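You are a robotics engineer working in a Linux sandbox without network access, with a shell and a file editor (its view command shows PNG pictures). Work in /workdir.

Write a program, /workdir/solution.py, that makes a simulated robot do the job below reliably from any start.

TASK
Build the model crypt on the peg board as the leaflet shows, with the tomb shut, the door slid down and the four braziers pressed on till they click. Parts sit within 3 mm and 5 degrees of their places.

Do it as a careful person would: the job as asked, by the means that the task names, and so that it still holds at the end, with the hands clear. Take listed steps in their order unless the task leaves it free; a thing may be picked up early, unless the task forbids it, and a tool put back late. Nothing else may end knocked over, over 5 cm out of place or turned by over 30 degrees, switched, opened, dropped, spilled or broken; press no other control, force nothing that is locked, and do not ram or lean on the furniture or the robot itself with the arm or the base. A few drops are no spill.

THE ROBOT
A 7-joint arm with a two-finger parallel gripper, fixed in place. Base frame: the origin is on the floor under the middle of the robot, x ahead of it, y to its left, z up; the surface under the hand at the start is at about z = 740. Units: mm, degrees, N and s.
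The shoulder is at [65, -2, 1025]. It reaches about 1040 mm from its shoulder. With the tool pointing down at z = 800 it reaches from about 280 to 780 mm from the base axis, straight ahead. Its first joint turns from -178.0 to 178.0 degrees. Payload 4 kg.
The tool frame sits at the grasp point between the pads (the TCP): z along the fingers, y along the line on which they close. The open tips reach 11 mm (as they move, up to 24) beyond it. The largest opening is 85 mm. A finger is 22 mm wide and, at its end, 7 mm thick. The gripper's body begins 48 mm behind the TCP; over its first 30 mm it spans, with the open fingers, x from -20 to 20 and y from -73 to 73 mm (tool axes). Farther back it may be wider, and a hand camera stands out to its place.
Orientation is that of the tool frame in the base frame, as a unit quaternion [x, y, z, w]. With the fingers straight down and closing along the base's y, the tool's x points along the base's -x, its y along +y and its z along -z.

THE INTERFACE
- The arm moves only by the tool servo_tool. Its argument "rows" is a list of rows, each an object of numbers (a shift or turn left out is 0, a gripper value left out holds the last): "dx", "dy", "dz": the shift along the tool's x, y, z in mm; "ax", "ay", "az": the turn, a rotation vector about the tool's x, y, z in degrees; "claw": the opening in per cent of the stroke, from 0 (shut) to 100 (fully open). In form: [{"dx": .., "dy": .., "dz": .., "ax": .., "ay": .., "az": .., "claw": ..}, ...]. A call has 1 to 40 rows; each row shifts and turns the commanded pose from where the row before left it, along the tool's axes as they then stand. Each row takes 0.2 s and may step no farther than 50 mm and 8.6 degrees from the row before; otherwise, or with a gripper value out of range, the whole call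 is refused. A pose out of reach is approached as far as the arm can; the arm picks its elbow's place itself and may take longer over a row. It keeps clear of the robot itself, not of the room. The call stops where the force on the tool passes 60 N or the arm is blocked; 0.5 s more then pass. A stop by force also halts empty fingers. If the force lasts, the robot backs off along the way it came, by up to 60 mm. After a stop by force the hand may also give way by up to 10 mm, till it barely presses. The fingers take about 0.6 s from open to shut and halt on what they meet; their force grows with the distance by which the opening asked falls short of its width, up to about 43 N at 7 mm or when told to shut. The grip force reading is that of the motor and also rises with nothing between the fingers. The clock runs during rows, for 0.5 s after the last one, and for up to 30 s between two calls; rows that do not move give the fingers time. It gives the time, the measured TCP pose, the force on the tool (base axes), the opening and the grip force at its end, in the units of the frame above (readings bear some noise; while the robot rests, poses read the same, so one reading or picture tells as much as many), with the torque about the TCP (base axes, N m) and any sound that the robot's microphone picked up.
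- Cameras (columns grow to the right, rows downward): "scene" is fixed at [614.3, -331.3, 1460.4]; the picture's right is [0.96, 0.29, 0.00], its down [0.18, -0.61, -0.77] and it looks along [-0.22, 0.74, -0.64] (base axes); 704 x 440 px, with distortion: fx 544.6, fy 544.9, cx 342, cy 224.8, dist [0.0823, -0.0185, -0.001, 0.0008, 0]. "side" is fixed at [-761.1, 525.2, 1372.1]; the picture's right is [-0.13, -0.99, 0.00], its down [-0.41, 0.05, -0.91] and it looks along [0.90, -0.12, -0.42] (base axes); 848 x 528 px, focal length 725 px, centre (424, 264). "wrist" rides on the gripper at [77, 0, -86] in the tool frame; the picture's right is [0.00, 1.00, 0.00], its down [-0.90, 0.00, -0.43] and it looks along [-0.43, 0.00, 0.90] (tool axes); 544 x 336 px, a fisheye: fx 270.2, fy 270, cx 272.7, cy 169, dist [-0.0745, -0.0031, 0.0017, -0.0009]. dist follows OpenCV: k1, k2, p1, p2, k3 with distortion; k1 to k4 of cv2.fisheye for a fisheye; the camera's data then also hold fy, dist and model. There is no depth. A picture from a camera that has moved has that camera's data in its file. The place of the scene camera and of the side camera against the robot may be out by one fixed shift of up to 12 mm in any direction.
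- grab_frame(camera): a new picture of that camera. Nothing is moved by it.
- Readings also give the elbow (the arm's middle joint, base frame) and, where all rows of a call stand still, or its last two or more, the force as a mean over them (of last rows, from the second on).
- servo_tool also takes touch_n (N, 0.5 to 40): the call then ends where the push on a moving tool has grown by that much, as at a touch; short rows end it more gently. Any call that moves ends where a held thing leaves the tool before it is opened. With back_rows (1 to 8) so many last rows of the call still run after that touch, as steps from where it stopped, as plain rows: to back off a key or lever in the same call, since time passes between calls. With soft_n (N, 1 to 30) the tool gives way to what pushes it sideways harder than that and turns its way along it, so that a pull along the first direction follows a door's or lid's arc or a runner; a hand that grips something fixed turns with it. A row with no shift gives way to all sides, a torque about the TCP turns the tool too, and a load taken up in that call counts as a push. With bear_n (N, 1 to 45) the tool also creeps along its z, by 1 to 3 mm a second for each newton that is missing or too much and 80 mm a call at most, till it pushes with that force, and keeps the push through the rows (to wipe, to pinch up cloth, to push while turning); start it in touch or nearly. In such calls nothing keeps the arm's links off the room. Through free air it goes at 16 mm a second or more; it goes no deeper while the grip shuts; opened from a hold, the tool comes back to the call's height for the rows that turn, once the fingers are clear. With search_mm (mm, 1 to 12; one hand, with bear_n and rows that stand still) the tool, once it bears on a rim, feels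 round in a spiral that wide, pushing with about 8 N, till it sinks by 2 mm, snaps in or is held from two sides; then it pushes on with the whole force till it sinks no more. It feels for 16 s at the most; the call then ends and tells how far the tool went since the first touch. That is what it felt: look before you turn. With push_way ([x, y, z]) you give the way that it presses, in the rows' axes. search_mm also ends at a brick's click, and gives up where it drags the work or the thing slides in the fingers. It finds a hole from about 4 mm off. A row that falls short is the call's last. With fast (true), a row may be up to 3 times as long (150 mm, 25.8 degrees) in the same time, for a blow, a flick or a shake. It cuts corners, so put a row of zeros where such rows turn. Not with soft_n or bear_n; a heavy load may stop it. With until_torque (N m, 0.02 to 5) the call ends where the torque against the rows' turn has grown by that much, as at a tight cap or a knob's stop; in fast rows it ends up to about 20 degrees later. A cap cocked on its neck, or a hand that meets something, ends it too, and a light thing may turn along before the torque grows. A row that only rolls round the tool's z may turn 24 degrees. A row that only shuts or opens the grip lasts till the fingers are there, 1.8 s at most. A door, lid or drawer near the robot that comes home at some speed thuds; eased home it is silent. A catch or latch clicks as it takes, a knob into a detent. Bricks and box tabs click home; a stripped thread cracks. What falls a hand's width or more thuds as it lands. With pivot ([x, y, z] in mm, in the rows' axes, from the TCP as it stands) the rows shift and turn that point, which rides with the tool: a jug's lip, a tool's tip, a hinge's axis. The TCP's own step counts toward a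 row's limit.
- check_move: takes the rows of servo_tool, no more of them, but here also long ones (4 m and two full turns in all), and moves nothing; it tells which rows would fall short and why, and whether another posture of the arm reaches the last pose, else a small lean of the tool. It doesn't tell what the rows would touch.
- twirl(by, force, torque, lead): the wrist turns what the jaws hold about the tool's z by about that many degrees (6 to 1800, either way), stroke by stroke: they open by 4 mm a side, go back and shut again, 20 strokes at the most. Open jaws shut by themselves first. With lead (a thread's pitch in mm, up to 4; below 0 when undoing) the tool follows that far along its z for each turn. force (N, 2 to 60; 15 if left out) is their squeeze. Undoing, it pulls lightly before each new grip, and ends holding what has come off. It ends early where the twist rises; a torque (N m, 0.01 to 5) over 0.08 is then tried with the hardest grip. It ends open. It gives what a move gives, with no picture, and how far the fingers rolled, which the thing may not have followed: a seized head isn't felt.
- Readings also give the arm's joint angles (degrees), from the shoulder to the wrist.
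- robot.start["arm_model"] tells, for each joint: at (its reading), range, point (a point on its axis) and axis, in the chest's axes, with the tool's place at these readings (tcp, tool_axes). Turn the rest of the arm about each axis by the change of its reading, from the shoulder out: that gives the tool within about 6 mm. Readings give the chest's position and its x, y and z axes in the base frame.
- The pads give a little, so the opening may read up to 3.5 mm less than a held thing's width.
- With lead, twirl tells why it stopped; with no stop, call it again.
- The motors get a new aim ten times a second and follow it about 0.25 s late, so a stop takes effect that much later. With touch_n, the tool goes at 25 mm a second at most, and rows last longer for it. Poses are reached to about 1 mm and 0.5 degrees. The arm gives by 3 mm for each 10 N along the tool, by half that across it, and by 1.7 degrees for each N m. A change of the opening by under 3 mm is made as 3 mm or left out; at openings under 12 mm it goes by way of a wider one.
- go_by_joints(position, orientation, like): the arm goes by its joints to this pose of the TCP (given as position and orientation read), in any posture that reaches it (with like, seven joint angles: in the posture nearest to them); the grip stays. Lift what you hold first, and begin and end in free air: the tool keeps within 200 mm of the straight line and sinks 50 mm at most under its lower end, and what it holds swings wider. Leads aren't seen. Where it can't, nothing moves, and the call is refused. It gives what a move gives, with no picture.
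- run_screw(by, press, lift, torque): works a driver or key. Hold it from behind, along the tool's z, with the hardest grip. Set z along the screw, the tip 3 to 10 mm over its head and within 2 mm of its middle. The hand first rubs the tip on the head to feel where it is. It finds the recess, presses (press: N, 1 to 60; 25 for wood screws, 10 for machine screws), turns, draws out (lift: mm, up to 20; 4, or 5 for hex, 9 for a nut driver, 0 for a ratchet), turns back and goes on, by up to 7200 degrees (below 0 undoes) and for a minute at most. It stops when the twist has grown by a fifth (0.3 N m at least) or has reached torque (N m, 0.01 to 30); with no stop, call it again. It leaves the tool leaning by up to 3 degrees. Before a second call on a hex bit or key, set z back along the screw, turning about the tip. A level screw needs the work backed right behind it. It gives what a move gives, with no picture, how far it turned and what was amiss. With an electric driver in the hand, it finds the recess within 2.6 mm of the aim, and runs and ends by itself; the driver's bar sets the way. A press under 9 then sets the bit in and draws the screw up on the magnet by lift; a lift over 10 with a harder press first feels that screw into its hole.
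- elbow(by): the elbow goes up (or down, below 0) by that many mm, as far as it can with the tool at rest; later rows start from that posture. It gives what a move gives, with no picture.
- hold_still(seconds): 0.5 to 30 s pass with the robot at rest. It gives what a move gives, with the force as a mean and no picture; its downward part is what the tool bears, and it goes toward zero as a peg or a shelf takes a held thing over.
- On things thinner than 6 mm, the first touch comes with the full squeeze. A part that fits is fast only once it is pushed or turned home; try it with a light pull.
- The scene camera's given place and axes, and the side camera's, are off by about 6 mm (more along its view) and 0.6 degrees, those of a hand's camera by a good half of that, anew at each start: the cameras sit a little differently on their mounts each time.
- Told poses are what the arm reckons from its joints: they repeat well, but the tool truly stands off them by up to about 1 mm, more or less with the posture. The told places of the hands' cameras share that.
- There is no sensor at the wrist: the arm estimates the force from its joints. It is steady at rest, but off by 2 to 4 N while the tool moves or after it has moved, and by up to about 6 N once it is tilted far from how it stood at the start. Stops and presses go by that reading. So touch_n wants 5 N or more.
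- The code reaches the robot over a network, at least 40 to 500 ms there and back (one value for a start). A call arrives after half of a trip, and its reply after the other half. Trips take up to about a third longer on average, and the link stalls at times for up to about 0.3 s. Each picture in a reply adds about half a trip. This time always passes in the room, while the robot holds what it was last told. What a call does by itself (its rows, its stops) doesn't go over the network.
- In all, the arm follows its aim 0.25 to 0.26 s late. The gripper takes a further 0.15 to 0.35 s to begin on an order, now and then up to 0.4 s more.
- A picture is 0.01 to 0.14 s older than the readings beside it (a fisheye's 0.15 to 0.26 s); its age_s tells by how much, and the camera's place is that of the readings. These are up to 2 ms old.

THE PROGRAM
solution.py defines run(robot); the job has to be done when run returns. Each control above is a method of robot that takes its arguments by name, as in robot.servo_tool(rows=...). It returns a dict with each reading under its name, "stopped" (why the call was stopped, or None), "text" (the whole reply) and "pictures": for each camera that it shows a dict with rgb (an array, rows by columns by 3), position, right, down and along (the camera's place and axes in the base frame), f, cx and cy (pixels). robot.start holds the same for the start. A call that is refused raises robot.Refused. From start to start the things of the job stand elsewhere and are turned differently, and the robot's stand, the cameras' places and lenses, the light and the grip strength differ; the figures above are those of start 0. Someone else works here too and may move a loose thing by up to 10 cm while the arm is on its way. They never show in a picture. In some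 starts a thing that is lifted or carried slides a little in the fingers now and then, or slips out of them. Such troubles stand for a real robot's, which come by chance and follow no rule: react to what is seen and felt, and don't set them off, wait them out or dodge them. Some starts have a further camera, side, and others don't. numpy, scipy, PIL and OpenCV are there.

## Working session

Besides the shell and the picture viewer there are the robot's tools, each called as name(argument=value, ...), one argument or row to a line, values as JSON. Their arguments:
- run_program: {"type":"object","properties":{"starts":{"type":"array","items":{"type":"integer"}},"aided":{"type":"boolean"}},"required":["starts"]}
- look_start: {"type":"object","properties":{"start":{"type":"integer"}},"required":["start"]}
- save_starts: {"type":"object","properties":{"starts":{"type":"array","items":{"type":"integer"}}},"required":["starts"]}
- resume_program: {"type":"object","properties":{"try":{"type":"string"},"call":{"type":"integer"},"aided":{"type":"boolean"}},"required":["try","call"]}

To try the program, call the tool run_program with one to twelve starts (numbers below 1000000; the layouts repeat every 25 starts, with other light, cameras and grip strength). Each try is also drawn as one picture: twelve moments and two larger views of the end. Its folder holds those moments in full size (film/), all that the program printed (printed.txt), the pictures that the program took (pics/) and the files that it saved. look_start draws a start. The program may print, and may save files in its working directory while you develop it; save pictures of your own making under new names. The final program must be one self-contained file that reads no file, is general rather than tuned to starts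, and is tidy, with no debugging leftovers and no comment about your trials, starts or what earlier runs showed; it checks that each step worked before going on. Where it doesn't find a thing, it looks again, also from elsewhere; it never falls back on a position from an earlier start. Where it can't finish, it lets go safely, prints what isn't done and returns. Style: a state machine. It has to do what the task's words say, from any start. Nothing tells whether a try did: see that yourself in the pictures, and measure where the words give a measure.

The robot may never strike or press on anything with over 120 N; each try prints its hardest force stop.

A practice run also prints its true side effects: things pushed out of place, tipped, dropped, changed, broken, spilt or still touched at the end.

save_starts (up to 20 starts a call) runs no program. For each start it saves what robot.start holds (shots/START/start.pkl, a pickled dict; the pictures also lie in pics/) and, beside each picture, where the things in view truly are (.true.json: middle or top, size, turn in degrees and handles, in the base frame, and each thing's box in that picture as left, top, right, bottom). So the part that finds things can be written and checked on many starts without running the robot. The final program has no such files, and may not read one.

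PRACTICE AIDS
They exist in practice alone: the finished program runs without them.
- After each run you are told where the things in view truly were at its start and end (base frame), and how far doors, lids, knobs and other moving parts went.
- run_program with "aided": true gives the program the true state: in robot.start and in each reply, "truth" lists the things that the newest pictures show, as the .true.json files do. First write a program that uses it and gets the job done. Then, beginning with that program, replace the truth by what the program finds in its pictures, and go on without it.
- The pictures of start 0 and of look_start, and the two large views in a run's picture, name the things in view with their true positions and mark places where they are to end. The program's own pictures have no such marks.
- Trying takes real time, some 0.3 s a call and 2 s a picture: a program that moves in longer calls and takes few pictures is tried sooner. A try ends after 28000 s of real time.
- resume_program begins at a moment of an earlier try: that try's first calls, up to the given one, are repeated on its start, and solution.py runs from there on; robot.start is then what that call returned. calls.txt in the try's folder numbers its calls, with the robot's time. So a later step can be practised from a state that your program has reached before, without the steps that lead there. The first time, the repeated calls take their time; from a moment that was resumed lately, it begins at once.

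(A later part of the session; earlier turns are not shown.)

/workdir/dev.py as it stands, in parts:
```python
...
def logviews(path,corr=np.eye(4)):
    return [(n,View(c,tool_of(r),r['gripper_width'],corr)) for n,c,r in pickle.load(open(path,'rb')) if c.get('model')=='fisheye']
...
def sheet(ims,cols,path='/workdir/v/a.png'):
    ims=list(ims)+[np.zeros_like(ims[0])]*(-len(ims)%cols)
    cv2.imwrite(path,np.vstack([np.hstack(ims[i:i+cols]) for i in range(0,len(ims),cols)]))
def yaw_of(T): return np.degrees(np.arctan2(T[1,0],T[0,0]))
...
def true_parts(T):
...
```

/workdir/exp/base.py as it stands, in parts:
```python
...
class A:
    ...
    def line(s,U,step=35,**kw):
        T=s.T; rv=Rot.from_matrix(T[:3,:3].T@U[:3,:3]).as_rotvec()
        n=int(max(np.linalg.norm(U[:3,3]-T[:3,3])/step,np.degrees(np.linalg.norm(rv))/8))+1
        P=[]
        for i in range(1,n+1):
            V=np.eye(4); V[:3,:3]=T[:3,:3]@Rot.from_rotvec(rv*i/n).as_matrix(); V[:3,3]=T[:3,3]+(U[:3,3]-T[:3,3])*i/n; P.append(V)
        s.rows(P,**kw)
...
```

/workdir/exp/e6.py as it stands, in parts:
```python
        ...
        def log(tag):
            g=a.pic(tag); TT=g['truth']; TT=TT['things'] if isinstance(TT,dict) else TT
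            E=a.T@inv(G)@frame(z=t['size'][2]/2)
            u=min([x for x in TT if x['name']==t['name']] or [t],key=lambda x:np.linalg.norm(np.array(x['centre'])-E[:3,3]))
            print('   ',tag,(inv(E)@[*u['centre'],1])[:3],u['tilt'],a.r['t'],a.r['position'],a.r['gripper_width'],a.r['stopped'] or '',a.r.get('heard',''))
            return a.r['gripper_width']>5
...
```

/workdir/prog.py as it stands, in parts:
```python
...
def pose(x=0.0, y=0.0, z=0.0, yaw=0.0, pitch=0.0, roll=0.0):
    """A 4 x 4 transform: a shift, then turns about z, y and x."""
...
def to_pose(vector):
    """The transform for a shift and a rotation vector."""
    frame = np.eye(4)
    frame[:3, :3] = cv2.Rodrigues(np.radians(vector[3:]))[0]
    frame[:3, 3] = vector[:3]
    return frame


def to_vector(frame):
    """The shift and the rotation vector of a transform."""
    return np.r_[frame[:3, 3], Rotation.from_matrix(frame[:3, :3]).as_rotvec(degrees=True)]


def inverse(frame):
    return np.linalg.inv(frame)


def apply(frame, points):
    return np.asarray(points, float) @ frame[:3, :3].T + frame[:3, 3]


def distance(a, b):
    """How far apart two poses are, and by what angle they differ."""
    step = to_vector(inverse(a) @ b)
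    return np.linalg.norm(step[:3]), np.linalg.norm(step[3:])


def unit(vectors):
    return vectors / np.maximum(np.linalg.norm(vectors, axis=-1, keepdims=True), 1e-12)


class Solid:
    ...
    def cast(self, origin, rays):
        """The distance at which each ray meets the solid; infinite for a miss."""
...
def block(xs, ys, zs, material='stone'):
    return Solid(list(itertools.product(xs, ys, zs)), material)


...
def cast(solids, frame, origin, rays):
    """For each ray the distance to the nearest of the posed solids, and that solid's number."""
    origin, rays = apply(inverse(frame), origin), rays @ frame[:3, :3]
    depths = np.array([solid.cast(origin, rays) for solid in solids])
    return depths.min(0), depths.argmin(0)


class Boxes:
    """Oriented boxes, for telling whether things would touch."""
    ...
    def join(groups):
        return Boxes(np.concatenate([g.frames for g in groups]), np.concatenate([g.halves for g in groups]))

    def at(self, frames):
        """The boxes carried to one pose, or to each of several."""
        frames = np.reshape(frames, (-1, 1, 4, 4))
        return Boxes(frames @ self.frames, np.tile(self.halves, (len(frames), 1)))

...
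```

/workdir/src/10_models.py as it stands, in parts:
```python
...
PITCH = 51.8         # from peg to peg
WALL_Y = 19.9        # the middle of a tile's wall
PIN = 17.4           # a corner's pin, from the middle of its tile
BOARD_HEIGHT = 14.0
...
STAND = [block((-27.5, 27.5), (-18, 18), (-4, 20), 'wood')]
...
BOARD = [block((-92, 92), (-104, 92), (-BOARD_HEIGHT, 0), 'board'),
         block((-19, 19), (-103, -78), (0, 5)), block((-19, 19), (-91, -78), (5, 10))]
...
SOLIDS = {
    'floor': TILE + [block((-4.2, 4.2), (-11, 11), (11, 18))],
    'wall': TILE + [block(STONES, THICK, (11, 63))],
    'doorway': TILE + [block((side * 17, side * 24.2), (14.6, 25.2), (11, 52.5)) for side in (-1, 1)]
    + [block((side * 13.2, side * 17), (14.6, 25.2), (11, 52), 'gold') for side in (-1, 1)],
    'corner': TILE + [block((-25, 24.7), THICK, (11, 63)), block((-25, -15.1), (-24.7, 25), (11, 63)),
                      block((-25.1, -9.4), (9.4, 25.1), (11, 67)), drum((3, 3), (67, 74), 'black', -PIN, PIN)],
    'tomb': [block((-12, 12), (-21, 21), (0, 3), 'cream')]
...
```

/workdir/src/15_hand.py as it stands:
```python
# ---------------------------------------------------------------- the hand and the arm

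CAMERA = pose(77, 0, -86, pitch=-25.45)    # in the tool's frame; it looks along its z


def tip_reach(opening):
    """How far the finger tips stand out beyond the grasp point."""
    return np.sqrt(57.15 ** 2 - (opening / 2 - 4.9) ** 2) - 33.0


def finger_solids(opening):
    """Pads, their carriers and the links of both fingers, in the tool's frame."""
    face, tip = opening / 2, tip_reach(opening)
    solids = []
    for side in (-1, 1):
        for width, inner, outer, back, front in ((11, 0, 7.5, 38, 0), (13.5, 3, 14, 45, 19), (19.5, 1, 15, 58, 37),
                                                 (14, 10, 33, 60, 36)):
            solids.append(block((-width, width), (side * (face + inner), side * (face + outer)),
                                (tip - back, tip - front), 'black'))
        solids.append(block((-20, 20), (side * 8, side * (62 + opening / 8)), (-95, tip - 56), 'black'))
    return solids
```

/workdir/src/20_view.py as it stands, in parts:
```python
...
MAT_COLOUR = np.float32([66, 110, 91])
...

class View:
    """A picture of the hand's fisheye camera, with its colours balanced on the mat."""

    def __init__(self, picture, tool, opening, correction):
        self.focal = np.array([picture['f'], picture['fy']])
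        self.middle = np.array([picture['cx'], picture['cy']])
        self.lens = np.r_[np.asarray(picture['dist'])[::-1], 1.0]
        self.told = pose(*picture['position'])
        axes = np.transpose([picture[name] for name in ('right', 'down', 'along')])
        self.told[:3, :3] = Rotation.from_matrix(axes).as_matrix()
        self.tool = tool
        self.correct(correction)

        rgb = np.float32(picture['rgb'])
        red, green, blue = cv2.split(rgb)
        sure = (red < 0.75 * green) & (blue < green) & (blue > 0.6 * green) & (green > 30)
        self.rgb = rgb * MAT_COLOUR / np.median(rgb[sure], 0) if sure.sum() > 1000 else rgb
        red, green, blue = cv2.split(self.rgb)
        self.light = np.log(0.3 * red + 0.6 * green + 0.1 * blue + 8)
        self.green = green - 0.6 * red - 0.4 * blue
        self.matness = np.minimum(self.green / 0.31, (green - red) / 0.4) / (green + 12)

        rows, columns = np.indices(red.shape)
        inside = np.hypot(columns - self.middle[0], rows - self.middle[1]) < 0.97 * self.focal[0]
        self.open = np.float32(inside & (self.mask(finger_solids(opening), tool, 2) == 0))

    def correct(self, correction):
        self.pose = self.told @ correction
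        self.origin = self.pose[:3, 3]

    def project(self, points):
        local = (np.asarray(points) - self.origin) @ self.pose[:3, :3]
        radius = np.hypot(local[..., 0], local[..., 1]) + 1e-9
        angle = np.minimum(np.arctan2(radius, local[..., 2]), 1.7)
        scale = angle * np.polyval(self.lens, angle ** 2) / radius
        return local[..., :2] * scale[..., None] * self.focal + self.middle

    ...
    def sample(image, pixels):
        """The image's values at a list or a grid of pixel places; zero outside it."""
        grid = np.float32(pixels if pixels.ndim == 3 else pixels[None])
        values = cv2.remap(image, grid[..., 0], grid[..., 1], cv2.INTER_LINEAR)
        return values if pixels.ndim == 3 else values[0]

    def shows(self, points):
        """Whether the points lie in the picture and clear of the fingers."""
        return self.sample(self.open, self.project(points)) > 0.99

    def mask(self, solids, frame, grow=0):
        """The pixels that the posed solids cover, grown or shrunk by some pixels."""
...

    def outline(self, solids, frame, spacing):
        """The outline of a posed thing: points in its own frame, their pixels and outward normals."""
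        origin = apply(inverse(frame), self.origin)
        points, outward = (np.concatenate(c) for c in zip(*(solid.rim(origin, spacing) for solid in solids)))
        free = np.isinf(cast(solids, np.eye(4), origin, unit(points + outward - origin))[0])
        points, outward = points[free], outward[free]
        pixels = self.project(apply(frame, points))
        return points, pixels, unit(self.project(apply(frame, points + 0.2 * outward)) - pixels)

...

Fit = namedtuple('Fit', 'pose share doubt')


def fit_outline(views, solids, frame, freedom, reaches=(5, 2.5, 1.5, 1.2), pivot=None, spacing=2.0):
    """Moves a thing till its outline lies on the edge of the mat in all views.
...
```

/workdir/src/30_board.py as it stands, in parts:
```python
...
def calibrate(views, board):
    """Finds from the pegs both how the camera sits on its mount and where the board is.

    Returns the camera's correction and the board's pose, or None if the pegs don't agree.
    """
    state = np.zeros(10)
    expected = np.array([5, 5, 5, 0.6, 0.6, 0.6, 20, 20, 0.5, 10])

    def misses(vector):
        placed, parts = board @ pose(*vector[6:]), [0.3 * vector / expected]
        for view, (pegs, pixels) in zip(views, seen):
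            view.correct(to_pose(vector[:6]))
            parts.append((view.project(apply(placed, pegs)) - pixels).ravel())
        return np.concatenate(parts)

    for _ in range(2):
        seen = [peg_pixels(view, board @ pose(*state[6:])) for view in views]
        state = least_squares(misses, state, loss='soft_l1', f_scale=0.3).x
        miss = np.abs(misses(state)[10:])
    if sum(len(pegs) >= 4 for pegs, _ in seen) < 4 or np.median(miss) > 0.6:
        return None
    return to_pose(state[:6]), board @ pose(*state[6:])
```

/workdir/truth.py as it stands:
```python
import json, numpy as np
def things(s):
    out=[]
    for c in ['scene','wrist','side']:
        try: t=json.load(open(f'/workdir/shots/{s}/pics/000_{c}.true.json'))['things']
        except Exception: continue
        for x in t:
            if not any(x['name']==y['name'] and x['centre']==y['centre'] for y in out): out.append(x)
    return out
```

```bash
cd /workdir; python - <<'E'
s=open('src/10_models.py').read()
s=s.rstrip()+'''
IN_STAND = pose(z=4)
FLOOR_JOINTS = np.array([(x, -10.6, 12) for x in range(7, 23, 2)] + [(9.5, -y, 12) for y in range(13, 23, 2)])

# Log ratios of red and blue to green and log brightness against the mat: their means, then their spreads.
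MATERIALS = {
    'stone': ((0.0, 0.0, 0.25), (0.07, 0.08, 0.6)),
    'board': ((0.0, 0.02, -0.25), (0.07, 0.07, 0.3)),
    'cream': ((0.04, -0.16, 0.45), (0.08, 0.08, 0.6)),
    'wood': ((0.09, -0.28, 0.1), (0.15, 0.14, 0.6)),
    'gold': ((0.16, -0.52, 0.3), (0.15, 0.25, 0.6)),
    'plank': ((0.22, -0.33, -0.8), (0.15, 0.2, 0.5)),
    'black': ((-0.02, -0.06, -0.55), (0.17, 0.17, 0.45)),
    'flame': ((0.47, -0.72, 0.15), (0.22, 0.3, 0.5)),
}


def resting_poses(kind):
    """The ways in which a part can lie on a table at z = 0, its usual one first."""
    if kind == 'brazier':
        return [pose(z=9, pitch=84) @ pose(z=-14.5), pose()]
    solids = SOLIDS[kind]
    middle = np.average([s.centre for s in solids], 0, [s.half.prod() for s in solids])
    hull = ConvexHull(np.concatenate([s.corners for s in solids]))
    rests = [pose()]
    for plane in sorted(hull.equations, key=lambda p: -p[:3] @ middle - p[3]):
        down, height = plane[:3], -plane[:3] @ middle - plane[3]
        foot = middle + height * down
        if (hull.equations @ np.r_[foot, 1]).max() < 0.1 and all(rest[2, :3] @ down > -0.99 for rest in rests):
            rest = np.eye(4)
            rest[:3, :3] = Rotation.align_vectors([[0, 0, -1]], [down])[0].as_matrix()
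            rests.append(pose(z=height) @ rest @ pose(*-middle))
    return rests


class Part:
    """A loose part of the kit as it lies on the table."""

    def __init__(self, kind, frame, quality=0.0):
        self.kind, self.pose, self.quality = kind, frame, quality
        self.in_stand = kind == 'door' and frame[2, 2] > 0.95
        self.solids = SOLIDS[kind] + (STAND if self.in_stand else [])
        self.middle = np.mean([s.centre for s in self.solids], 0)

    @property
    def place(self):
        return apply(self.pose, self.middle)


'''
open('src/10_models.py','w').write(s)
s=open('src/20_view.py').read()
s=s.replace("""        rows, columns = np.indices(red.shape)
""","""        mat = np.uint8(self.matness > 0.45)
        self.into_mat = cv2.distanceTransform(mat, cv2.DIST_L2, 3) - cv2.distanceTransform(1 - mat, cv2.DIST_L2, 3)
        self.colour = colour_features(self.rgb)

        rows, columns = np.indices(red.shape)
""")
s=s.replace('''

class View:''','''

def colour_features(rgb):
    red, green, blue = np.moveaxis(np.log(np.float32(rgb) + 8), -1, 0)
    return np.stack([red - green, blue - green, green - np.log(MAT_COLOUR[1] + 8)], -1)


def likeness(features, material):
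    mean, spread = MATERIALS[material]
    return np.exp(-0.5 * np.sum(((features - mean) / spread) ** 2, -1))


class View:''',1)
s=s.replace('''    def outline(self''','''    def faces(self, solids, frame, most):
        """Up to so many pixels within a posed thing, with the point and the solid that each shows."""
        pixels = np.argwhere(self.mask(solids, frame, -1) * self.open)[:, ::-1]
        pixels = pixels[::len(pixels) // most + 1]
        rays = self.rays(pixels)
        depth, number = cast(solids, frame, self.origin, rays)
        hit = np.isfinite(depth)
        return pixels[hit], self.origin + rays[hit] * depth[hit, None], number[hit]

    def outline(self''')
open('src/20_view.py','w').write(s)
E
cat > src/40_survey.py <<'E'
# ---------------------------------------------------------------- surveying the table

CELL, MAP_CORNER, MAP_SIZE = 2.0, np.array([-350.0, -450.0]), 780
LEAFLET_LEAN = 25.0


def best_views(views, point, count):
    """The nearest views that show a point well."""
    around = point + 20 * np.array([(1, 1, 0), (1, -1, 0), (-1, 1, 0), (-1, -1, 0)])
    return sorted((v for v in views if v.shows(around).all()), key=lambda v: np.linalg.norm(v.origin - point))[:count]


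def brightness(views, points):
    return np.mean([view.sample(view.light, view.project(points)) for view in views])


def colour_agreement(view, solids, frame):
    """From 0 to 1, how well a view shows the colours that a posed thing should have."""
    pixels, _, number = view.faces(solids, frame, 400)
    features = view.colour[pixels[:, 1], pixels[:, 0]]
    materials = np.array([s.material for s in solids])[number]
    names = np.unique(materials)
    if not len(names):
        return 0.0
    return np.average([likeness(features[materials == name], name).mean() for name in names],
                      weights=[np.sqrt(np.sum(materials == name)) for name in names])


def judge(views, solids, frame):
    """How much outline a posed thing explains in the views, and from 0 to 1 how well it fits them."""
    length = matched = agreement = 0.0
    for view in views:
        rings = cv2.findContours(view.mask(solids, frame), cv2.RETR_LIST, cv2.CHAIN_APPROX_NONE)[0]
        if rings:
            columns, rows = np.concatenate(rings)[:, 0].T
            weights = view.open[rows, columns] * np.linalg.norm(frame[:3, 3] - view.origin) / view.focal[0]
            offsets = view.into_mat[rows, columns]
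            length += weights.sum()
            matched += weights @ (np.exp(-(offsets / 2.2) ** 4) - 2.0 * (offsets > 2.5))
        agreement += colour_agreement(view, solids, frame) / len(views)
    return matched * agreement, matched * agreement / max(length, 1)


def floor_turned_right(views, frame):
    """Of a floor tile's four quarter turns, the one whose small stones lie where the views show them."""
    turns = [frame @ pose(yaw=yaw) for yaw in (0, 90, 180, 270)]
    return min(turns, key=lambda turned: brightness(views, apply(turned, FLOOR_JOINTS)))


def to_cells(points):
    return (np.asarray(points)[..., :2] - MAP_CORNER) / CELL


def footprint(solids, frame, shape, corner=MAP_CORNER):
    """The cells of a map that lie under a posed thing."""
    image = np.zeros(shape, np.uint8)
    for solid in solids:
        ring = cv2.convexHull(np.float32((apply(frame, solid.corners)[:, :2] - corner) / CELL))
        cv2.fillConvexPoly(image, np.int32(np.round(ring * 8)), 1, shift=3)
    return image


def grown(mask, by):
    """A mask of the map, grown (or shrunk, below zero) by some mm."""
    kernel = cv2.getStructuringElement(cv2.MORPH_ELLIPSE, (2 * int(abs(by) / CELL) + 1,) * 2)
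    return (cv2.dilate if by > 0 else cv2.erode)(np.uint8(mask), kernel) > 0


def blobs(mask, least_area):
    """The connected pieces of a mask, the largest first."""
    count, labels, stats, _ = cv2.connectedComponentsWithStats(np.uint8(mask))
    areas = stats[:, cv2.CC_STAT_AREA] * CELL ** 2
    return [labels == k for k in sorted(range(1, count), key=lambda k: -areas[k]) if areas[k] >= least_area]


def placings(blob, solids, rest, step, count):
    """The turns and places at which a thing's footprint best fills a piece of the map."""
    half = int(max(np.hypot(*apply(rest, s.corners)[:, :2].T).max() for s in solids) / CELL) + 4
    left, top, width, height = cv2.boundingRect(np.uint8(blob))
    patch = np.pad(np.float32(blob[top:top + height, left:left + width]), half)
    found = []
    for yaw in np.arange(0, 360, step):
        inside = footprint(solids, pose(yaw=yaw) @ rest, (2 * half + 1,) * 2, -half * CELL) > 0
        core, ring = grown(inside, -2), grown(inside, 4) & ~inside
        kernel = np.float32(core / max(core.sum(), 1) - 0.5 * ring / ring.sum())
        _, fill, _, (column, row) = cv2.minMaxLoc(cv2.matchTemplate(patch, kernel, cv2.TM_CCORR))
        found.append((fill, yaw, MAP_CORNER + CELL * np.array([left + column, top + row])))
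    chosen = []
    for fill, yaw, place in sorted(found, key=lambda f: -f[0]):
        if fill > 0.68 and all(abs((yaw - other + 180) % 360 - 180) > 50 for _, other in chosen):
            chosen.append((place, yaw))
    return [pose(*place, yaw=yaw) @ rest for place, yaw in chosen[:count]]


class Survey:
    """What a set of views shows of the table: the bare mat, and what stands on it."""

    def __init__(self, views, table):
        self.views, self.table = views, table
        x, y = np.meshgrid(*(start + CELL * np.arange(MAP_SIZE) for start in MAP_CORNER))
        self.points = np.stack([x, y, np.full_like(x, table + 5)], -1)
        self.mat, steepest, rgb = np.zeros(x.shape, bool), np.zeros(x.shape), np.zeros(self.points.shape)
        for view in views:
            pixels = view.project(self.points)
            steep = unit(view.origin - self.points)[..., 2] * (view.sample(view.open, pixels) > 0.99)
            self.mat |= (steep > 0.6) & (view.sample(view.into_mat, pixels) > 0.9)
            better = steep > steepest
            rgb[better], steepest[better] = view.sample(view.rgb, pixels)[better], steep[better]
        self.colour = colour_features(rgb)
        self.top = np.zeros(x.shape, np.uint8)
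        for mat in blobs(self.mat, 50000)[:1]:
            cv2.fillConvexPoly(self.top, cv2.convexHull(cv2.findNonZero(np.uint8(mat))), 1)
        self.taken = grown(self.top, -6) & ~self.mat

    def cover(self, solids, frame, margin):
        return grown(footprint(solids, frame, self.mat.shape), margin)

    def board(self):
        """The pose of the peg board's top, or None."""
        dark = self.taken & grown(grown(likeness(self.colour, 'board') > 0.3, 16), -16)
        for blob in blobs(grown(grown(dark, -10), 10), 20000):
            for frame in placings(blob, BOARD[:1], pose(0, 6, self.table + BOARD_HEIGHT), 3, 4)[:1]:
                views = best_views(self.views, frame[:3, 3], 3)
                turns = [frame @ pose(0, -6, yaw=yaw) @ pose(0, 6) for yaw in (0, 90, 180, 270)]
                fits = [fit_outline(views, BOARD[:1], turn, (15, 15, 0, 0, 0, 5), (16, 10, 6, 4)) for turn in turns]
                step = [(x, y, 7) for x in (-10, 10) for y in (-97, -85)]
                fits = [fit for fit in fits if fit.share > 0.3]
                if fits:
                    return max((fit.pose for fit in fits), key=lambda f: brightness(views, apply(f, step)))
        return None

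    def leaflets(self, facing):
        """The poses of the middles of the leaflets' front edges (x leads behind them), and their widths."""
        paper = self.taken & (self.colour[..., 2] > 0.3) & (self.colour[..., 1] > -0.2)
        ahead = np.int32(np.round(3 * pose(yaw=facing)[1::-1, 0]))
        edge = paper & grown(self.mat, 2) & np.roll(self.mat, ahead, (0, 1)) & np.roll(self.taken, -5 * ahead, (0, 1))
        points, found = self.points[edge], []
        while len(points) > 60:
            lines = []
            for yaw in facing + np.arange(-40, 40, 0.5):
                depth = np.sort(points @ pose(yaw=yaw)[:3, 0])
                counts = np.searchsorted(depth, depth + 4) - np.arange(len(depth))
                lines.append((counts.max(), yaw, depth[counts.argmax()] + 2))
            _, yaw, depth = max(lines)
            local = apply(inverse(pose(yaw=yaw) @ pose(depth)), points)
            along = np.sort(local[np.abs(local[:, 0]) < 4, 1])
            run = max(np.split(along, np.flatnonzero(np.diff(along) > 90) + 1), key=len)
            if len(run) < 50:
                break
            found.append((pose(yaw=yaw) @ pose(depth, (run[0] + run[-1]) / 2, self.table), run[-1] - run[0]))
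            points = points[(local[:, 0] < -8) | (local[:, 1] < run[0] - 20) | (local[:, 1] > run[-1] + 20)]
        return found

    def recognise(self, blob, rests):
        """The part that best explains a piece of the map, or None."""
        best, best_score = None, 0.0
        for kind, rest in rests:
            solids = Part(kind, rest).solids
            for frame in placings(blob, solids, pose(z=self.table) @ rest, 6, 6 if kind == 'brazier' else 4):
                views = best_views(self.views, Part(kind, frame).place, 3)
                if views:
                    frame = fit_outline(views, solids, frame, (4, 4, 0, 0, 0, 10), (5, 3), spacing=3).pose
                    score, quality = judge(views, solids, frame)
                    if quality > 0.3 and score > best_score:
                        best, best_score = Part(kind, frame, quality), score
        if best and best.kind == 'floor' and best.pose[2, 2] > 0.9:
            best.pose = floor_turned_right(best_views(self.views, best.place, 3), best.pose)
        return best

    def parts(self, area, rests):
        """The parts found within an area of the map, and what is left of that area."""
        parts, pieces = [], blobs(area, 100)
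        while pieces:
            blob = pieces.pop()
            part = self.recognise(blob, rests)
            if part:
                parts.append(part)
                area = area & ~self.cover(part.solids, part.pose, 6)
                pieces += blobs(grown(grown(blob & area, -2), 2), 100)
        return parts, area

    def columns(self, area, height=None):
        """Upright boxes over an area of the map, as high as the views leave room for."""
        frames, halves = [], []
        for blob in blobs(area, 40):
            points = self.points[blob]
            squares = np.int32((points[:, :2] - points[:, :2].min(0)) // 70) @ [1, 1000]
            for square in np.unique(squares):
                cells = points[squares == square]
                (x, y), size, yaw = cv2.minAreaRect(np.float32(cells[:, :2]))
                top = height or self.height_over(cells[::len(cells) // 60 + 1])
                frames.append(pose(x, y, self.table + top / 2, yaw))
                halves.append(np.r_[np.array(size) / 2 + 3 + max(top - 100, 0) / 8, top / 2])
        return Boxes(frames, halves)

    def height_over(self, cells):
        levels = np.arange(5, 300, 5)
        points = cells[:, None] + levels[:, None] * [0, 0, 1]
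        free = np.zeros(points.shape[:2], bool)
        free[:, -1] = True
        for view in self.views:
            pixels = view.project(points)
            free |= (view.sample(view.into_mat, pixels) > 0.9) & (view.sample(view.open, pixels) > 0.99)
        return 5.0 + levels[free.argmax(1).max()]


E
cat > /tmp/t8.py <<'E'
import sys; sys.path.insert(0,'/workdir')
from dev import *
from truth import things
cal=pickle.load(open('/workdir/cal.pkl','rb')); ims=[]
print({k:len(resting_poses(k)) for k in SOLIDS})
usual=[(k,IN_STAND if k=='door' else resting_poses(k)[0]) for k in SOLIDS]
for s,(C,B) in cal.items():
    V0=[v for n,v in logviews(f'/workdir/runs/011_start{s}/log.pkl') if n=='survey']
    t=time.time(); S=Survey(V0,740); b=S.board(); t1=time.time()-t
    for v in V0: v.correct(C)
    t=time.time(); S=Survey(V0,B[2,3]-14); L=S.leaflets(np.degrees(np.arctan2(B[1,3],B[0,3])))
    area=S.taken&~S.cover(BOARD[:1],B,6)
    for f,w in L: area&=~S.cover([block((0,300),(-w/2,w/2),(0,1))],f,6)
    card=np.zeros_like(area)
    for bl in blobs(area&(likeness(S.colour,'wood')>.3),10000): card|=grown(grown(bl,12),-6)
    P,rest=S.parts(area&~card,usual); cols=S.columns(rest); t2=time.time()-t
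    print(s,'board',to_vector(inverse(B)@b)[[0,1,5]],round(t1,1),round(t2,1),'leaf',[(int(yaw_of(f)),int(w)) for f,w in L],len(P),'cols',np.int32(cols.halves[:,2]*2))
    T=true_parts(things(s)); o=[]
    for p in P:
        k,Q=min(T,key=lambda t:np.linalg.norm(t[1][:2,3]-p.pose[:2,3])); d,a=distance(Q,p.pose)
        if k in('tomb','lid','door'): a=min(a,180-a)
        o.append(f'{p.kind[:5]}{p.quality:.2f}'+('' if k==p.kind and d<3 and a<8 else f'({k[:4]} {d:.0f} {a:.0f})'))
    print('   ',' '.join(sorted(o)))
    im=np.zeros(S.mat.shape+(3,),np.uint8); im[S.mat]=(0,80,0); im[S.taken]=(128,128,128); im[card]=(80,160,200); im[rest]=(0,0,255)
    for p in P: im[footprint(p.solids,p.pose,S.mat.shape)>0]=(255,200,0)
    for f,w in L: cv2.line(im,*[tuple(np.int32(to_cells(apply(f,[0,y,0])))) for y in(-w/2,w/2)],(0,255,255),2)
    ims.append(cv2.resize(im[::-1],(450,450),interpolation=cv2.INTER_AREA))
sheet(ims,4)
E
python /tmp/t8.py
```

```text
{'floor': 6, 'wall': 5, 'doorway': 5, 'corner': 9, 'tomb': 6, 'lid': 9, 'door': 6, 'brazier': 2}
1 board [-4.15 -2.8  -0.  ] 1.5 19.6 leaf [] 16 cols [300 300 300 300 300 300 300  20 300 300 300 300 300 300 300 300 300 300 300 300 300 300 300 300 300 300 300 300 300 300 300 300  30  20 300 300 300 300 300 300 300  35 300 300 300 300 300  20 300
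 300 300 300 300 300 300 300 300 300 300 300  50  45  60  45  40  20]
    brazi0.45(braz 4 0) brazi0.48 brazi0.50 brazi0.56(braz 54 143) corne0.48 corne0.54 corne0.57 corne0.62 door0.69 doorw0.58 floor0.67 lid0.52 tomb0.70 wall0.55 wall0.59 wall0.70
2 board [-4.79  8.35 -0.05] 1.7 19.4 leaf [] 16 cols [300 300  85 300 300 300 300  15 300 300 300 300 300 300 300 300 300 300 300 300 300 300 300 300 300 300 300 300 300 300 300  25 300 300 300 300 300 300 300 300 300 300  10  10 300 300 300 300 300
  10  10  60 300  45  50  55  45  60  55  65]
    brazi0.43 brazi0.49 brazi0.52(floo 75 146) brazi0.53 corne0.56 corne0.57 corne0.58 corne0.61 door0.62 doorw0.53 floor0.68 lid0.43 tomb0.66 wall0.55 wall0.62 wall0.62
3 board [-2.05  0.54 -0.04] 1.3 16.7 leaf [] 16 cols [300 300 300  10  10 300 300 300 300  25 300 300 300 300 300 300 300 300 300 300 300 300 300 300 300 300 300 300 300 300 300  20 300 300 300 300 300 300 300 300 300 300 300 300 300 300  10  10  10
  55  45  50  45  40  10]
    brazi0.48 brazi0.58(braz 60 111) brazi0.60 brazi0.60 corne0.59 corne0.62 corne0.65 corne0.67 door0.63 doorw0.52 floor0.71 lid0.62 tomb0.71 wall0.60 wall0.63 wall0.65
5 board [ -0.44 -12.21 179.9 ] 1.2 19.4 leaf [] 16 cols [300 300 300 300 300 300 300 300 300 300 300 300 300 300 300 300 300 300 300 300 300 300 300 300 300 300 300 300 300  30  15 300 300 300 300 300 300 300  40 300 300 300 300 300  20 300 300 300 300
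 300 300 300 300 300 300 300 300 300  50  45  55  45  40  50]
    brazi0.41(braz 86 63) brazi0.52 brazi0.58 brazi0.64 corne0.53 corne0.57 corne0.60 corne0.65 door0.65 doorw0.60 floor0.70 lid0.66 tomb0.76 wall0.66 wall0.67 wall0.73
8 board [ 3.23 -5.85 -0.09] 1.3 17.8 leaf [] 16 cols [300 300  95 300 300 300  85  10 300 300 300 300 300 300 210 300 300 300 300 300 300 300 300 300 300 300 300 300 300 300 300 300  45 300 300 300 300 300 300 300 300 300 300 300 300 300 300 300 300
 300 300 300 300 300 300  60  55  45  55  45 300  15  15]
    brazi0.52(braz 3 1) brazi0.55(door 82 85) brazi0.58 brazi0.61 corne0.55 corne0.60 corne0.63 corne0.66 door0.68 floor0.60(door 1 180) floor0.71 lid0.64 tomb0.69 wall0.60 wall0.69 wall0.69
11 board [-0.95  4.02  0.53] 1.3 20.4 leaf [] 16 cols [300 300 300 300 300 300 300 300 300 300 300 300 300 300 300 300 300 300 300 300 300 300 300 300 300 130 300 300 300 300  25  10 300 300 300 300 300 300 300  35 300 300 300 300 300 300 300 300 300
 300 300 300 300 300 300 300 300  50  45  55  45  35 300]
    brazi0.44 brazi0.52 brazi0.52 brazi0.56(braz 72 65) corne0.55 corne0.59 corne0.61 corne0.62 door0.68 doorw0.54 floor0.66 lid0.62 tomb0.70 wall0.63 wall0.67 wall0.67
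20 board [0.18 0.36 0.1 ] 1.5 25.1 leaf [] 16 cols [300 300  90 300 300 300 300  15 300 300 300 300 300  10 300 300 300 300 300 300  10 300 300 300 300 300 300 300 300 300 300 300  40 300 300 300 300 300 300 300 300 300  60 300 300 300 300 300 300
 300 300 300 300  55  40  10  10  45  45  40  10 300]
    brazi0.54(lid 55 52) brazi0.57 brazi0.57 brazi0.59 corne0.53 corne0.63 corne0.66 door0.64 doorw0.54 floor0.71 lid0.63 tomb0.73 wall0.56 wall0.57 wall0.62(corn 1 90) wall0.64
21 board [-1.26  0.07  0.68] 1.3 20.8 leaf [] 16 cols [300 300  75 300 300 300 300 300 300 300 300 300 300 300 300 300 300 300 300 300 300 300 300 300 300  40 300 300 300 300 300 300 300 300 300 300 300 300  10  10  10 300 300 300 300  55  45  45  50
  40 300]
    brazi0.51(corn 85 106) brazi0.53 brazi0.54 brazi0.57 corne0.46 corne0.63 corne0.65 corne0.65 door0.67 doorw0.59 floor0.71 lid0.58 tomb0.70 wall0.59 wall0.62 wall0.63
```

View /workdir/v/a.png

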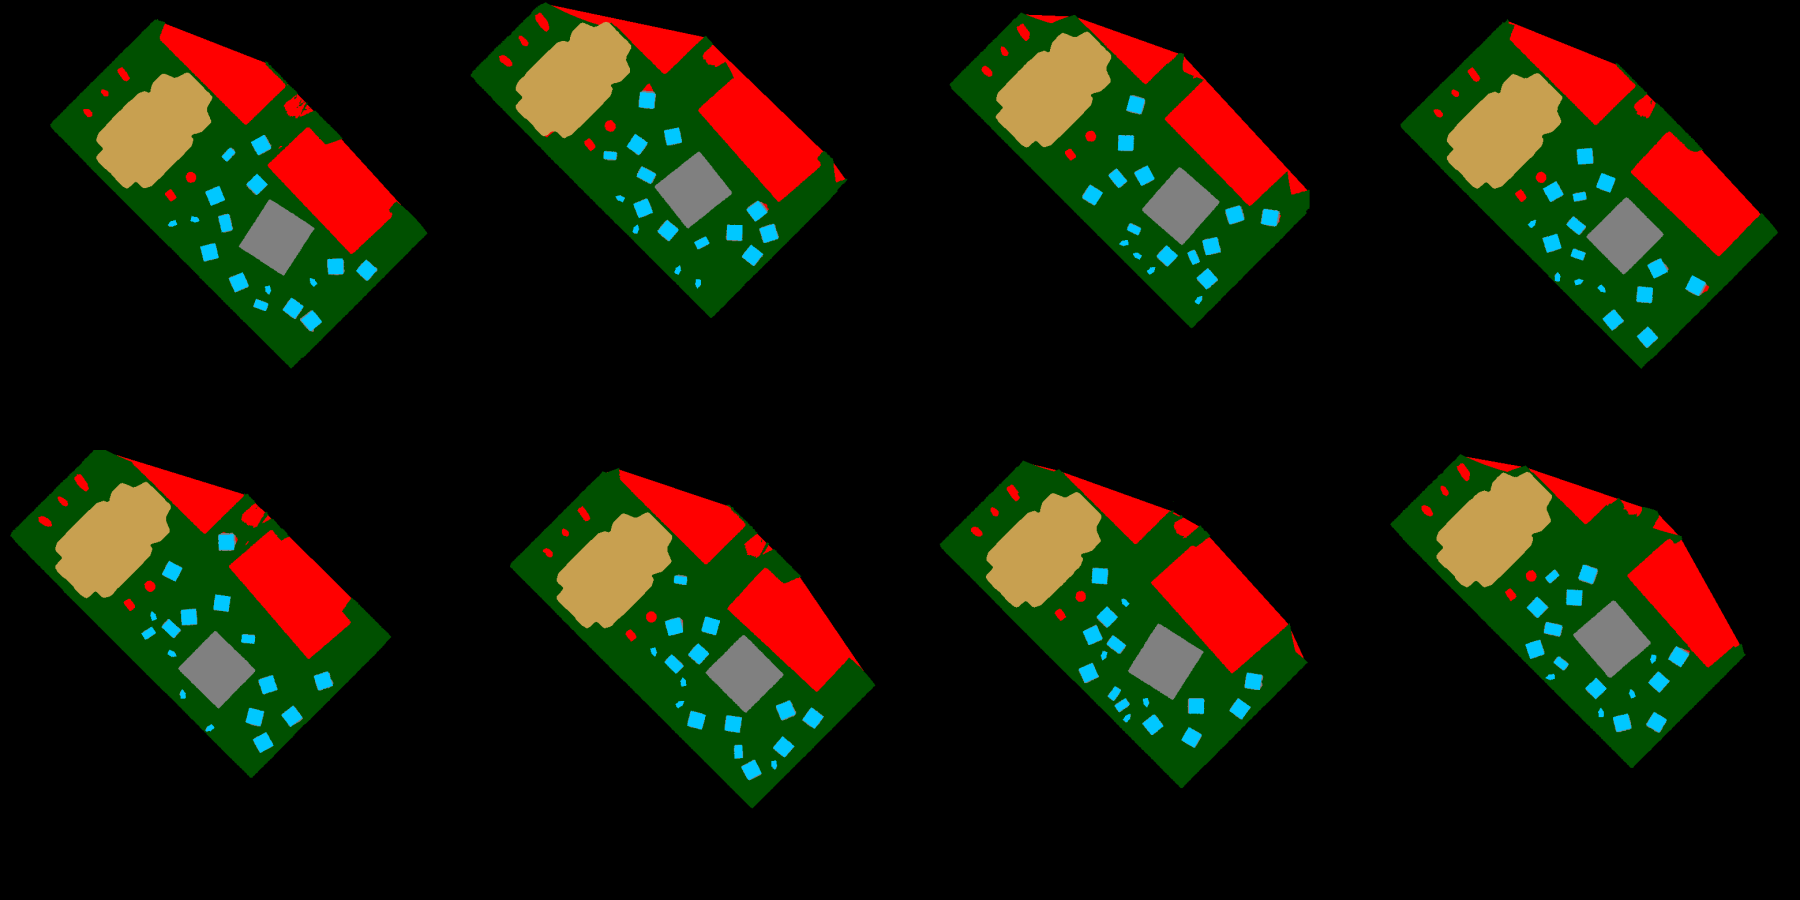

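```bash
cd /workdir; python - <<'E'
s=open('src/10_models.py').read()
s=s.replace("(11, 52), 'gold')","(11, 52))").replace("(67, 74), 'black', -PIN","(67, 74), 'stone', -PIN")
s=s.replace('''class Part:
    """A loose part of the kit as it lies on the table."""

    def __init__(self, kind, frame, quality=0.0):
        self.kind, self.pose, self.quality = kind, frame, quality
        self.in_stand = kind == 'door' and frame[2, 2] > 0.95
        self.solids = SOLIDS[kind] + (STAND if self.in_stand else [])
        self.middle = np.mean([s.centre for s in self.solids], 0)

    @property
    def place(self):
        return apply(self.pose, self.middle)
''','''class Thing:
    """Something on the table: its solids, their pose, and the room to leave round them."""

    def __init__(self, solids, frame, margin):
        self.solids, self.pose, self.margin = solids, frame, margin

    @property
    def place(self):
        return apply(self.pose, np.mean([s.centre for s in self.solids], 0))

    def boxes(self):
        return Boxes.around(self.solids, self.margin).at(self.pose)


class Part(Thing):
    """A loose part of the kit; an upright door comes with the stand that holds it."""

    def __init__(self, kind, frame, quality=0.0):
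        self.kind, self.quality = kind, quality
        self.in_stand = kind == 'door' and frame[2, 2] > 0.95
        super().__init__(SOLIDS[kind] + (STAND if self.in_stand else []), frame, 2.5)


USUAL_RESTS = [(kind, IN_STAND if kind == 'door' else resting_poses(kind)[0]) for kind in SOLIDS]
FALLEN_RESTS = [(kind, rest) for kind in SOLIDS for rest in resting_poses(kind)[1:]]
''')
open('src/10_models.py','w').write(s)

s=open('src/30_board.py').read()
s=s.replace("""    return to_pose(state[:6]), board @ pose(*state[6:])
""","""    turns = [board @ pose(*state[6:]) @ pose(yaw=yaw) for yaw in (0, 90, 180, 270)]
    return to_pose(state[:6]), max(turns, key=lambda f: fit_outline(views, BOARD[:1], f, FLAT / 5, (2,)).share)
""").replace("""    Returns the camera's correction and the board's pose, or None if the pegs don't agree.""","""    Returns the camera's correction and the board's pose, or None if the pegs don't agree. The board's
    wider margin tells the side of the doorstep.""")
open('src/30_board.py','w').write(s)
s=open('src/20_view.py').read()
s=s.replace("""Fit = namedtuple('Fit', 'pose share doubt')
""","""Fit = namedtuple('Fit', 'pose share doubt')
FLAT = np.array([4.0, 4.0, 0, 0, 0, 8.0])    # the freedom of a thing that lies on the table
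""")
open('src/20_view.py','w').write(s)

s=open('src/40_survey.py').read()
a=s.index("def placings"); b=s.index("class Survey")
s=s[:a]+'''class Stencil:
    """A thing's footprint at all turns, for finding where it fills a piece of the map."""

    def __init__(self, solids, rest, step):
        self.rest, self.kernels = rest, {}
        self.half = int(max(np.hypot(*apply(rest, s.corners)[:, :2].T).max() for s in solids) / CELL) + 4
        for yaw in range(0, 360, step):
            inside = footprint(solids, pose(yaw=yaw) @ rest, (2 * self.half + 1,) * 2, -self.half * CELL) > 0
            core, ring = grown(inside, -2), grown(inside, 4) & ~inside
            self.kernels[yaw] = np.float32(core / max(core.sum(), 1) - 0.5 * ring / ring.sum())

    def placings(self, blob):
        left, top, width, height = cv2.boundingRect(np.uint8(blob))
        patch = np.pad(np.float32(blob[top:top + height, left:left + width]), self.half)
        found, chosen = [], []
        for yaw, kernel in self.kernels.items():
            _, fill, _, (column, row) = cv2.minMaxLoc(cv2.matchTemplate(patch, kernel, cv2.TM_CCORR))
            found.append((fill, yaw, *(MAP_CORNER + CELL * np.array([left + column, top + row]))))
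        for fill, yaw, x, y in sorted(found, reverse=True):
            if fill > 0.68 and all(abs((yaw - other + 180) % 360 - 180) > 50 for _, _, other in chosen):
                chosen.append((x, y, yaw))
        return [pose(x, y, yaw=yaw) @ self.rest for x, y, yaw in chosen]


def best_part(views, guesses):
    """Of some guessed parts, the one that explains the views best once it is fitted; None if none fits."""
    best, best_score = None, 0.0
    for guess in guesses:
        frame = fit_outline(views[:3], guess.solids, guess.pose, FLAT, (5, 3), spacing=3).pose
        score, quality = judge(views, guess.solids, frame)
        if quality > 0.3 and score > best_score:
            best, best_score = Part(guess.kind, frame, quality), score
    if best and best.kind == 'floor' and best.pose[2, 2] > 0.9:
        best.pose = floor_turned_right(views[:3], best.pose)
    return best


def unexplained(view, things, points):
    """Which of the points on the table the view shows as neither mat nor one of the things."""
    known = np.zeros(view.open.shape, np.uint8)
    for thing in things:
        known |= view.mask(thing.solids, thing.pose)
    strange = np.float32(view.into_mat < 0) * view.open * (1 - cv2.dilate(known, np.ones((7, 7))))
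    return view.sample(strange, view.project(points)) > 0.5


'''+s[b:]
a=s.index("    def cover(")
s=s[:a]+'''    def cover(self, thing, margin=6):
        return grown(footprint(thing.solids, thing.pose, self.mat.shape), margin)

    def board(self):
        """A rough pose for the middle of the peg board's top, true but for quarter turns; or None."""
        dark = self.taken & grown(grown(likeness(self.colour, 'board') > 0.3, 16), -16)
        stencil = Stencil([block((-94, 94), (-94, 94), (-1, 0))], pose(z=self.table + BOARD_HEIGHT), 3)
        for blob in blobs(grown(grown(dark, -10), 10), 20000):
            for frame in stencil.placings(blob):
                return frame
        return None

    def leaflets(self, facing):
        """The leaflets, as slabs that lean back from the straight white edges that face the robot."""
        paper = (self.colour[..., 2] > 0.3) & (self.colour[..., 1] > -0.2)
        ahead = np.int32(np.round(3 * pose(yaw=facing)[1::-1, 0]))
        edge = self.taken & grown(self.mat, 2) & np.roll(self.mat, ahead, (0, 1)) & np.roll(paper, -ahead, (0, 1))
        points, found = self.points[edge & np.roll(self.taken, -5 * ahead, (0, 1))], []
        while len(points) > 50:
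            lines = []
            for yaw in facing + np.arange(-40, 40, 0.5):
                depth = np.sort(points @ pose(yaw=yaw)[:3, 0])
                counts = np.searchsorted(depth, depth + 4) - np.arange(len(depth))
                lines.append((counts.max(), yaw, depth[counts.argmax()] + 2))
            _, yaw, depth = max(lines)
            frame = pose(yaw=yaw) @ pose(depth, 0, self.table)
            behind, along, _ = apply(inverse(frame), points).T
            line = np.sort(along[np.abs(behind) < 4])
            run = max(np.split(line, np.flatnonzero(np.diff(line) > 90) + 1), key=len)
            if len(run) < 40:
                break
            slab = block((0, 200), (run[0] - 3, run[-1] + 3), (-100, 320))
            found.append(Thing([slab], frame @ pose(pitch=LEAFLET_LEAN), 6))
            points = points[(behind < -8) | (along < run[0] - 20) | (along > run[-1] + 20)]
        return found

    def card(self):
        """The area of the large, flat sheets of card."""
        area = np.zeros_like(self.mat)
        for blob in blobs(grown(grown(self.taken & (likeness(self.colour, 'wood') > 0.3), -4), 4), 10000):
            area |= grown(grown(blob, 12), -6)
        return area

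    def parts(self, area, rests):
        """The parts found within an area of the map, and what is left of that area."""
        stencils = [(kind, Stencil(Part(kind, rest).solids, pose(z=self.table) @ rest, 6)) for kind, rest in rests]
        parts, pieces = [], blobs(area, 100)
        while pieces:
            blob = pieces.pop()
            views = best_views(self.views, self.points[blob].mean(0), 6)
            guesses = (Part(kind, frame) for kind, stencil in stencils for frame in stencil.placings(blob))
            part = best_part(views, guesses) if views else None
            if part:
                parts.append(part)
                area = area & ~self.cover(part)
                pieces += blobs(grown(grown(blob & area, -2), 2), 100)
        return parts, area

    def beyond(self, area, things):
        """That much of an area as isn't merely hidden behind the things."""
        rest = area.copy()
        points = self.points[area][:, None]
        if len(points):
            rest[area] = np.any([unexplained(view, things, points[:30000])[:, 0] for view in self.views], 0)
        return rest

    def columns(self, area, height=None):
        """Upright blocks over an area of the map, as high as the views leave room for."""
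        things = []
        for blob in blobs(area, 40):
            points = self.points[blob]
            squares = np.int32((points[:, :2] - points[:, :2].min(0)) // 70) @ [1, 1000]
            for square in np.unique(squares):
                cells = points[squares == square]
                (x, y), (length, width), yaw = cv2.minAreaRect(np.float32(cells[:, :2]))
                top = height or self.height_over(cells[::len(cells) // 60 + 1])
                solid = block((-length / 2 - 2, length / 2 + 2), (-width / 2 - 2, width / 2 + 2), (0, top))
                things.append(Thing([solid], pose(x, y, self.table, yaw), 3 + max(top - 100, 0) / 10))
        return things

    def height_over(self, cells):
        levels = np.arange(5, 300, 5)
        points = cells[:, None] + levels[:, None] * [0, 0, 1]
        free = np.zeros(points.shape[:2], bool)
        free[:, -1] = True
        for view in self.views:
            pixels = view.project(points)
            free |= (view.sample(view.into_mat, pixels) > 0.9) & (view.sample(view.open, pixels) > 0.99)
        return 5.0 + levels[free.argmax(1).max()]


'''
s=s.replace('''        rest = area.copy()
        points = self.points[area][:, None]
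        if len(points):
            rest[area] = np.any([unexplained(view, things, points[:30000])[:, 0] for view in self.views], 0)
        return rest
''','''        return area & np.any([unexplained(view, things, self.points) for view in self.views], 0)
''')
open('src/40_survey.py','w').write(s)
E
cat > src/45_world.py <<'E'
class World:
    """All that is known of the table: the crypt so far, the loose parts, and whatever is in the way."""

    def __init__(self, table):
        self.table, self.board = table, None
        self.built, self.loose, self.leaflets, self.clutter = {}, [], [], []
        self.bare = np.zeros((MAP_SIZE, MAP_SIZE), bool)

    def crypt(self):
        if self.board is None:
            return []
        return [Thing(BOARD, self.board, 0)] + [Thing(SOLIDS[slot.kind], self.board @ frame, 0)
                                                for slot, frame in self.built.items()]

    def things(self, but=None):
        return [t for t in self.crypt() + self.loose + self.leaflets + self.clutter if t is not but]

    def obstacles(self, but=None, floor=0.0):
        """Boxes round all things but one, and round the table up to some height above it."""
        table = Boxes(pose(z=self.table + floor - 100), (2000, 2000, 100))
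        return Boxes.join([table] + [thing.boxes() for thing in self.things(but)])

    def missing(self):
        """The kinds of which fewer parts are known than are still needed."""
        return {kind for kind in SOLIDS if sum(part.kind == kind for part in self.loose)
                < sum(slot.kind == kind and slot not in self.built for slot in SLOTS)}

    def take_in(self, survey):
        """Replaces what was known of the loose things by what a survey shows."""
        self.leaflets = survey.leaflets(bearing(self.board[:3, 3])) or self.leaflets
        card = survey.card()
        area = survey.taken & ~card
        for thing in self.leaflets + self.crypt()[:1]:
            area &= ~survey.cover(thing)
        self.loose, self.clutter = [], []
        self.loose, area = survey.parts(survey.beyond(area, self.things()), USUAL_RESTS)
        fallen = [(kind, rest) for kind, rest in FALLEN_RESTS if kind in self.missing()]
        found, area = survey.parts(survey.beyond(area, self.things()), fallen)
        self.loose += found
        self.clutter = survey.columns(survey.beyond(area, self.things())) + survey.columns(card, 6)
        self.bare = survey.mat & grown(survey.top, -6)
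        for part in self.loose:
            self.bare |= survey.cover(part)

    def disturbed(self, view, place):
        """Whether the view shows something new on the mat near a place."""
        axis = np.arange(-130, 131, CELL)
        x, y = np.meshgrid(place[0] + axis, place[1] + axis)
        points = np.stack([x, y, np.full_like(x, self.table)], -1)
        bare = View.sample(np.float32(grown(self.bare, -4)), to_cells(points)) > 0.99
        bare &= unit(view.origin - points)[..., 2] > 0.55
        return bool(blobs(grown(bare & unexplained(view, self.things(), points), -2), 100))


E
python - <<'E'
s=open('/workdir/src/10_models.py').read()
s=s.replace('''IN_STAND = pose(z=4)
''','''IN_STAND = pose(z=4)

Slot = namedtuple('Slot', 'kind x y z yaw')    # on the board: its origin is the centre peg, the doorstep is at -y
SLOTS = [Slot('floor', 0, 0, 0, 0), Slot('tomb', 0, 0, 13, 0), Slot('lid', 0, 0, 27.1, 0),
         Slot('wall', 0, PITCH, 0, 0), Slot('wall', -PITCH, 0, 0, 90), Slot('wall', PITCH, 0, 0, -90),
         Slot('doorway', 0, -PITCH, 0, 180),
         Slot('corner', -PITCH, PITCH, 0, 0), Slot('corner', -PITCH, -PITCH, 0, 90),
         Slot('corner', PITCH, -PITCH, 0, 180), Slot('corner', PITCH, PITCH, 0, -90),
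         Slot('door', 0, -PITCH - WALL_Y, 13, 0)]
SLOTS += [Slot('brazier', i * (PITCH + PIN), j * (PITCH + PIN), 67, 0) for i in (-1, 1) for j in (-1, 1)]
''')
open('/workdir/src/10_models.py','w').write(s)
s=open('/workdir/src/15_hand.py').read()
s=s.replace('''

def tip_reach''','''SHOULDER = np.array([60.0, 0.0, 1024.8])
UPPER_ARM, FOREARM, HAND = 420.8, 314.3, 309.5


def bearing(point):
    """The direction in which the shoulder sees a point."""
    return np.degrees(np.arctan2(point[1] - SHOULDER[1], point[0] - SHOULDER[0]))


def tip_reach''',1)
open('/workdir/src/15_hand.py','w').write(s)
E
cat > /tmp/t8.py <<'E'
import sys; sys.path.insert(0,'/workdir')
from dev import *
from truth import things
cal=pickle.load(open('/workdir/cal.pkl','rb')); ims=[]; Ws={}
for s,(C,B) in cal.items():
    L=logviews(f'/workdir/runs/011_start{s}/log.pkl'); V0=[v for n,v in L if n=='survey']
    t=time.time(); S=Survey(V0,740); b=S.board(); C,b2=calibrate([v for n,v in L if n in('survey','cal')],b); t1=time.time()-t
    t=time.time(); S=Survey(V0,b2[2,3]-14); W=World(S.table); W.board=b2; W.take_in(S); t2=time.time()-t; Ws[s]=W
    print(s,'board',to_vector(inverse(B)@b2)[[0,1,5]],round(t1,1),round(t2,1),'leaf',[(int(yaw_of(f.pose)),int(f.solids[0].half[1]*2)) for f in W.leaflets],len(W.loose),'cols',[int(c.solids[0].half[2]*2) for c in W.clutter if c.solids[0].half[2]>3])
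    T=true_parts(things(s)); o=[]
    for p in W.loose:
        k,Q=min(T,key=lambda t:np.linalg.norm(t[1][:2,3]-p.pose[:2,3])); d,a=distance(Q,p.pose)
        if k in('tomb','lid','door'): a=min(a,180-a)
        if not(k==p.kind and d<3 and a<8) and not(p.kind=='brazier' and d>30): o.append(f'{p.kind[:5]}{p.quality:.2f}({k[:4]} {d:.0f} {a:.0f})')
    print('   ',min(p.quality for p in W.loose),W.missing(),' '.join(sorted(o)))
    ims.append(world_picture(W,450))
sheet(ims,4); pickle.dump(Ws,open('/workdir/worlds.pkl','wb'))
E
cat >> dev.py <<'E'
def world_picture(W,n=780):
    im=np.zeros(W.bare.shape+(3,),np.uint8); im[W.bare]=(0,80,0)
    for L,c in ((W.leaflets,(200,200,200)),(W.crypt(),(128,128,128)),(W.clutter,None),(W.loose,(255,200,0))):
        for p in L:
            h=p.solids[0].half[2]*2; S=[block((0,200),p.solids[0].corners[[0,2],1],(0,1))] if L is W.leaflets else p.solids
            im[footprint(S,p.pose,W.bare.shape)>0]=c or ((80,160,200) if h<7 else (0,0,255) if h>90 else (255,0,255))
    return cv2.resize(im[::-1],(n,n),interpolation=cv2.INTER_AREA)
E
python /tmp/t8.py
```

```text
1 board [-0. -0.  0.] 2.3 19.1 leaf [(44, 417), (43, 419)] 16 cols [300, 300, 300, 50, 45, 60, 45, 40, 105, 80]
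    0.3948295579793394 set() brazi0.46(braz 4 0)
2 board [-0. -0. -0.] 2.3 23.5 leaf [(41, 426), (45, 246)] 16 cols [300, 300, 300, 60, 45, 50, 55, 40, 65, 300]
    0.42915982203433106 set() 
3 board [-0. -0. -0.] 2.3 18.4 leaf [(44, 426), (45, 269)] 16 cols [55, 300, 45, 50, 50, 40, 300]
    0.4042453707482359 set() 
5 board [ 0. -0. -0.] 1.8 21.7 leaf [(45, 416), (46, 416)] 16 cols [300, 300, 300, 50, 45, 55, 45, 40, 110, 300, 300, 300]
    0.4066448818130689 set() 
8 board [ 0. -0. -0.] 1.6 19.8 leaf [(40, 429), (45, 321)] 16 cols [300, 300, 300, 60, 45, 50, 55, 45, 300, 300]
    0.43875459377176945 set() brazi0.44(braz 3 2)
11 board [ 0. -0.  0.] 2.3 23.5 leaf [(45, 416), (47, 414)] 16 cols [300, 300, 300, 50, 45, 55, 45, 35, 300, 300, 300, 40]
    0.3805719106487457 set() 
20 board [-0. -0. -0.] 2.4 22.1 leaf [(41, 425), (45, 301)] 16 cols [300, 300, 55, 40, 45, 45, 40, 300]
    0.4069610692966264 set() 
21 board [-0. -0.  0.] 1.8 23.0 leaf [(41, 426), (45, 219)] 15 cols [300, 60, 45, 50, 45, 40, 300]
    0.4897462435320964 {'corner'} 
```

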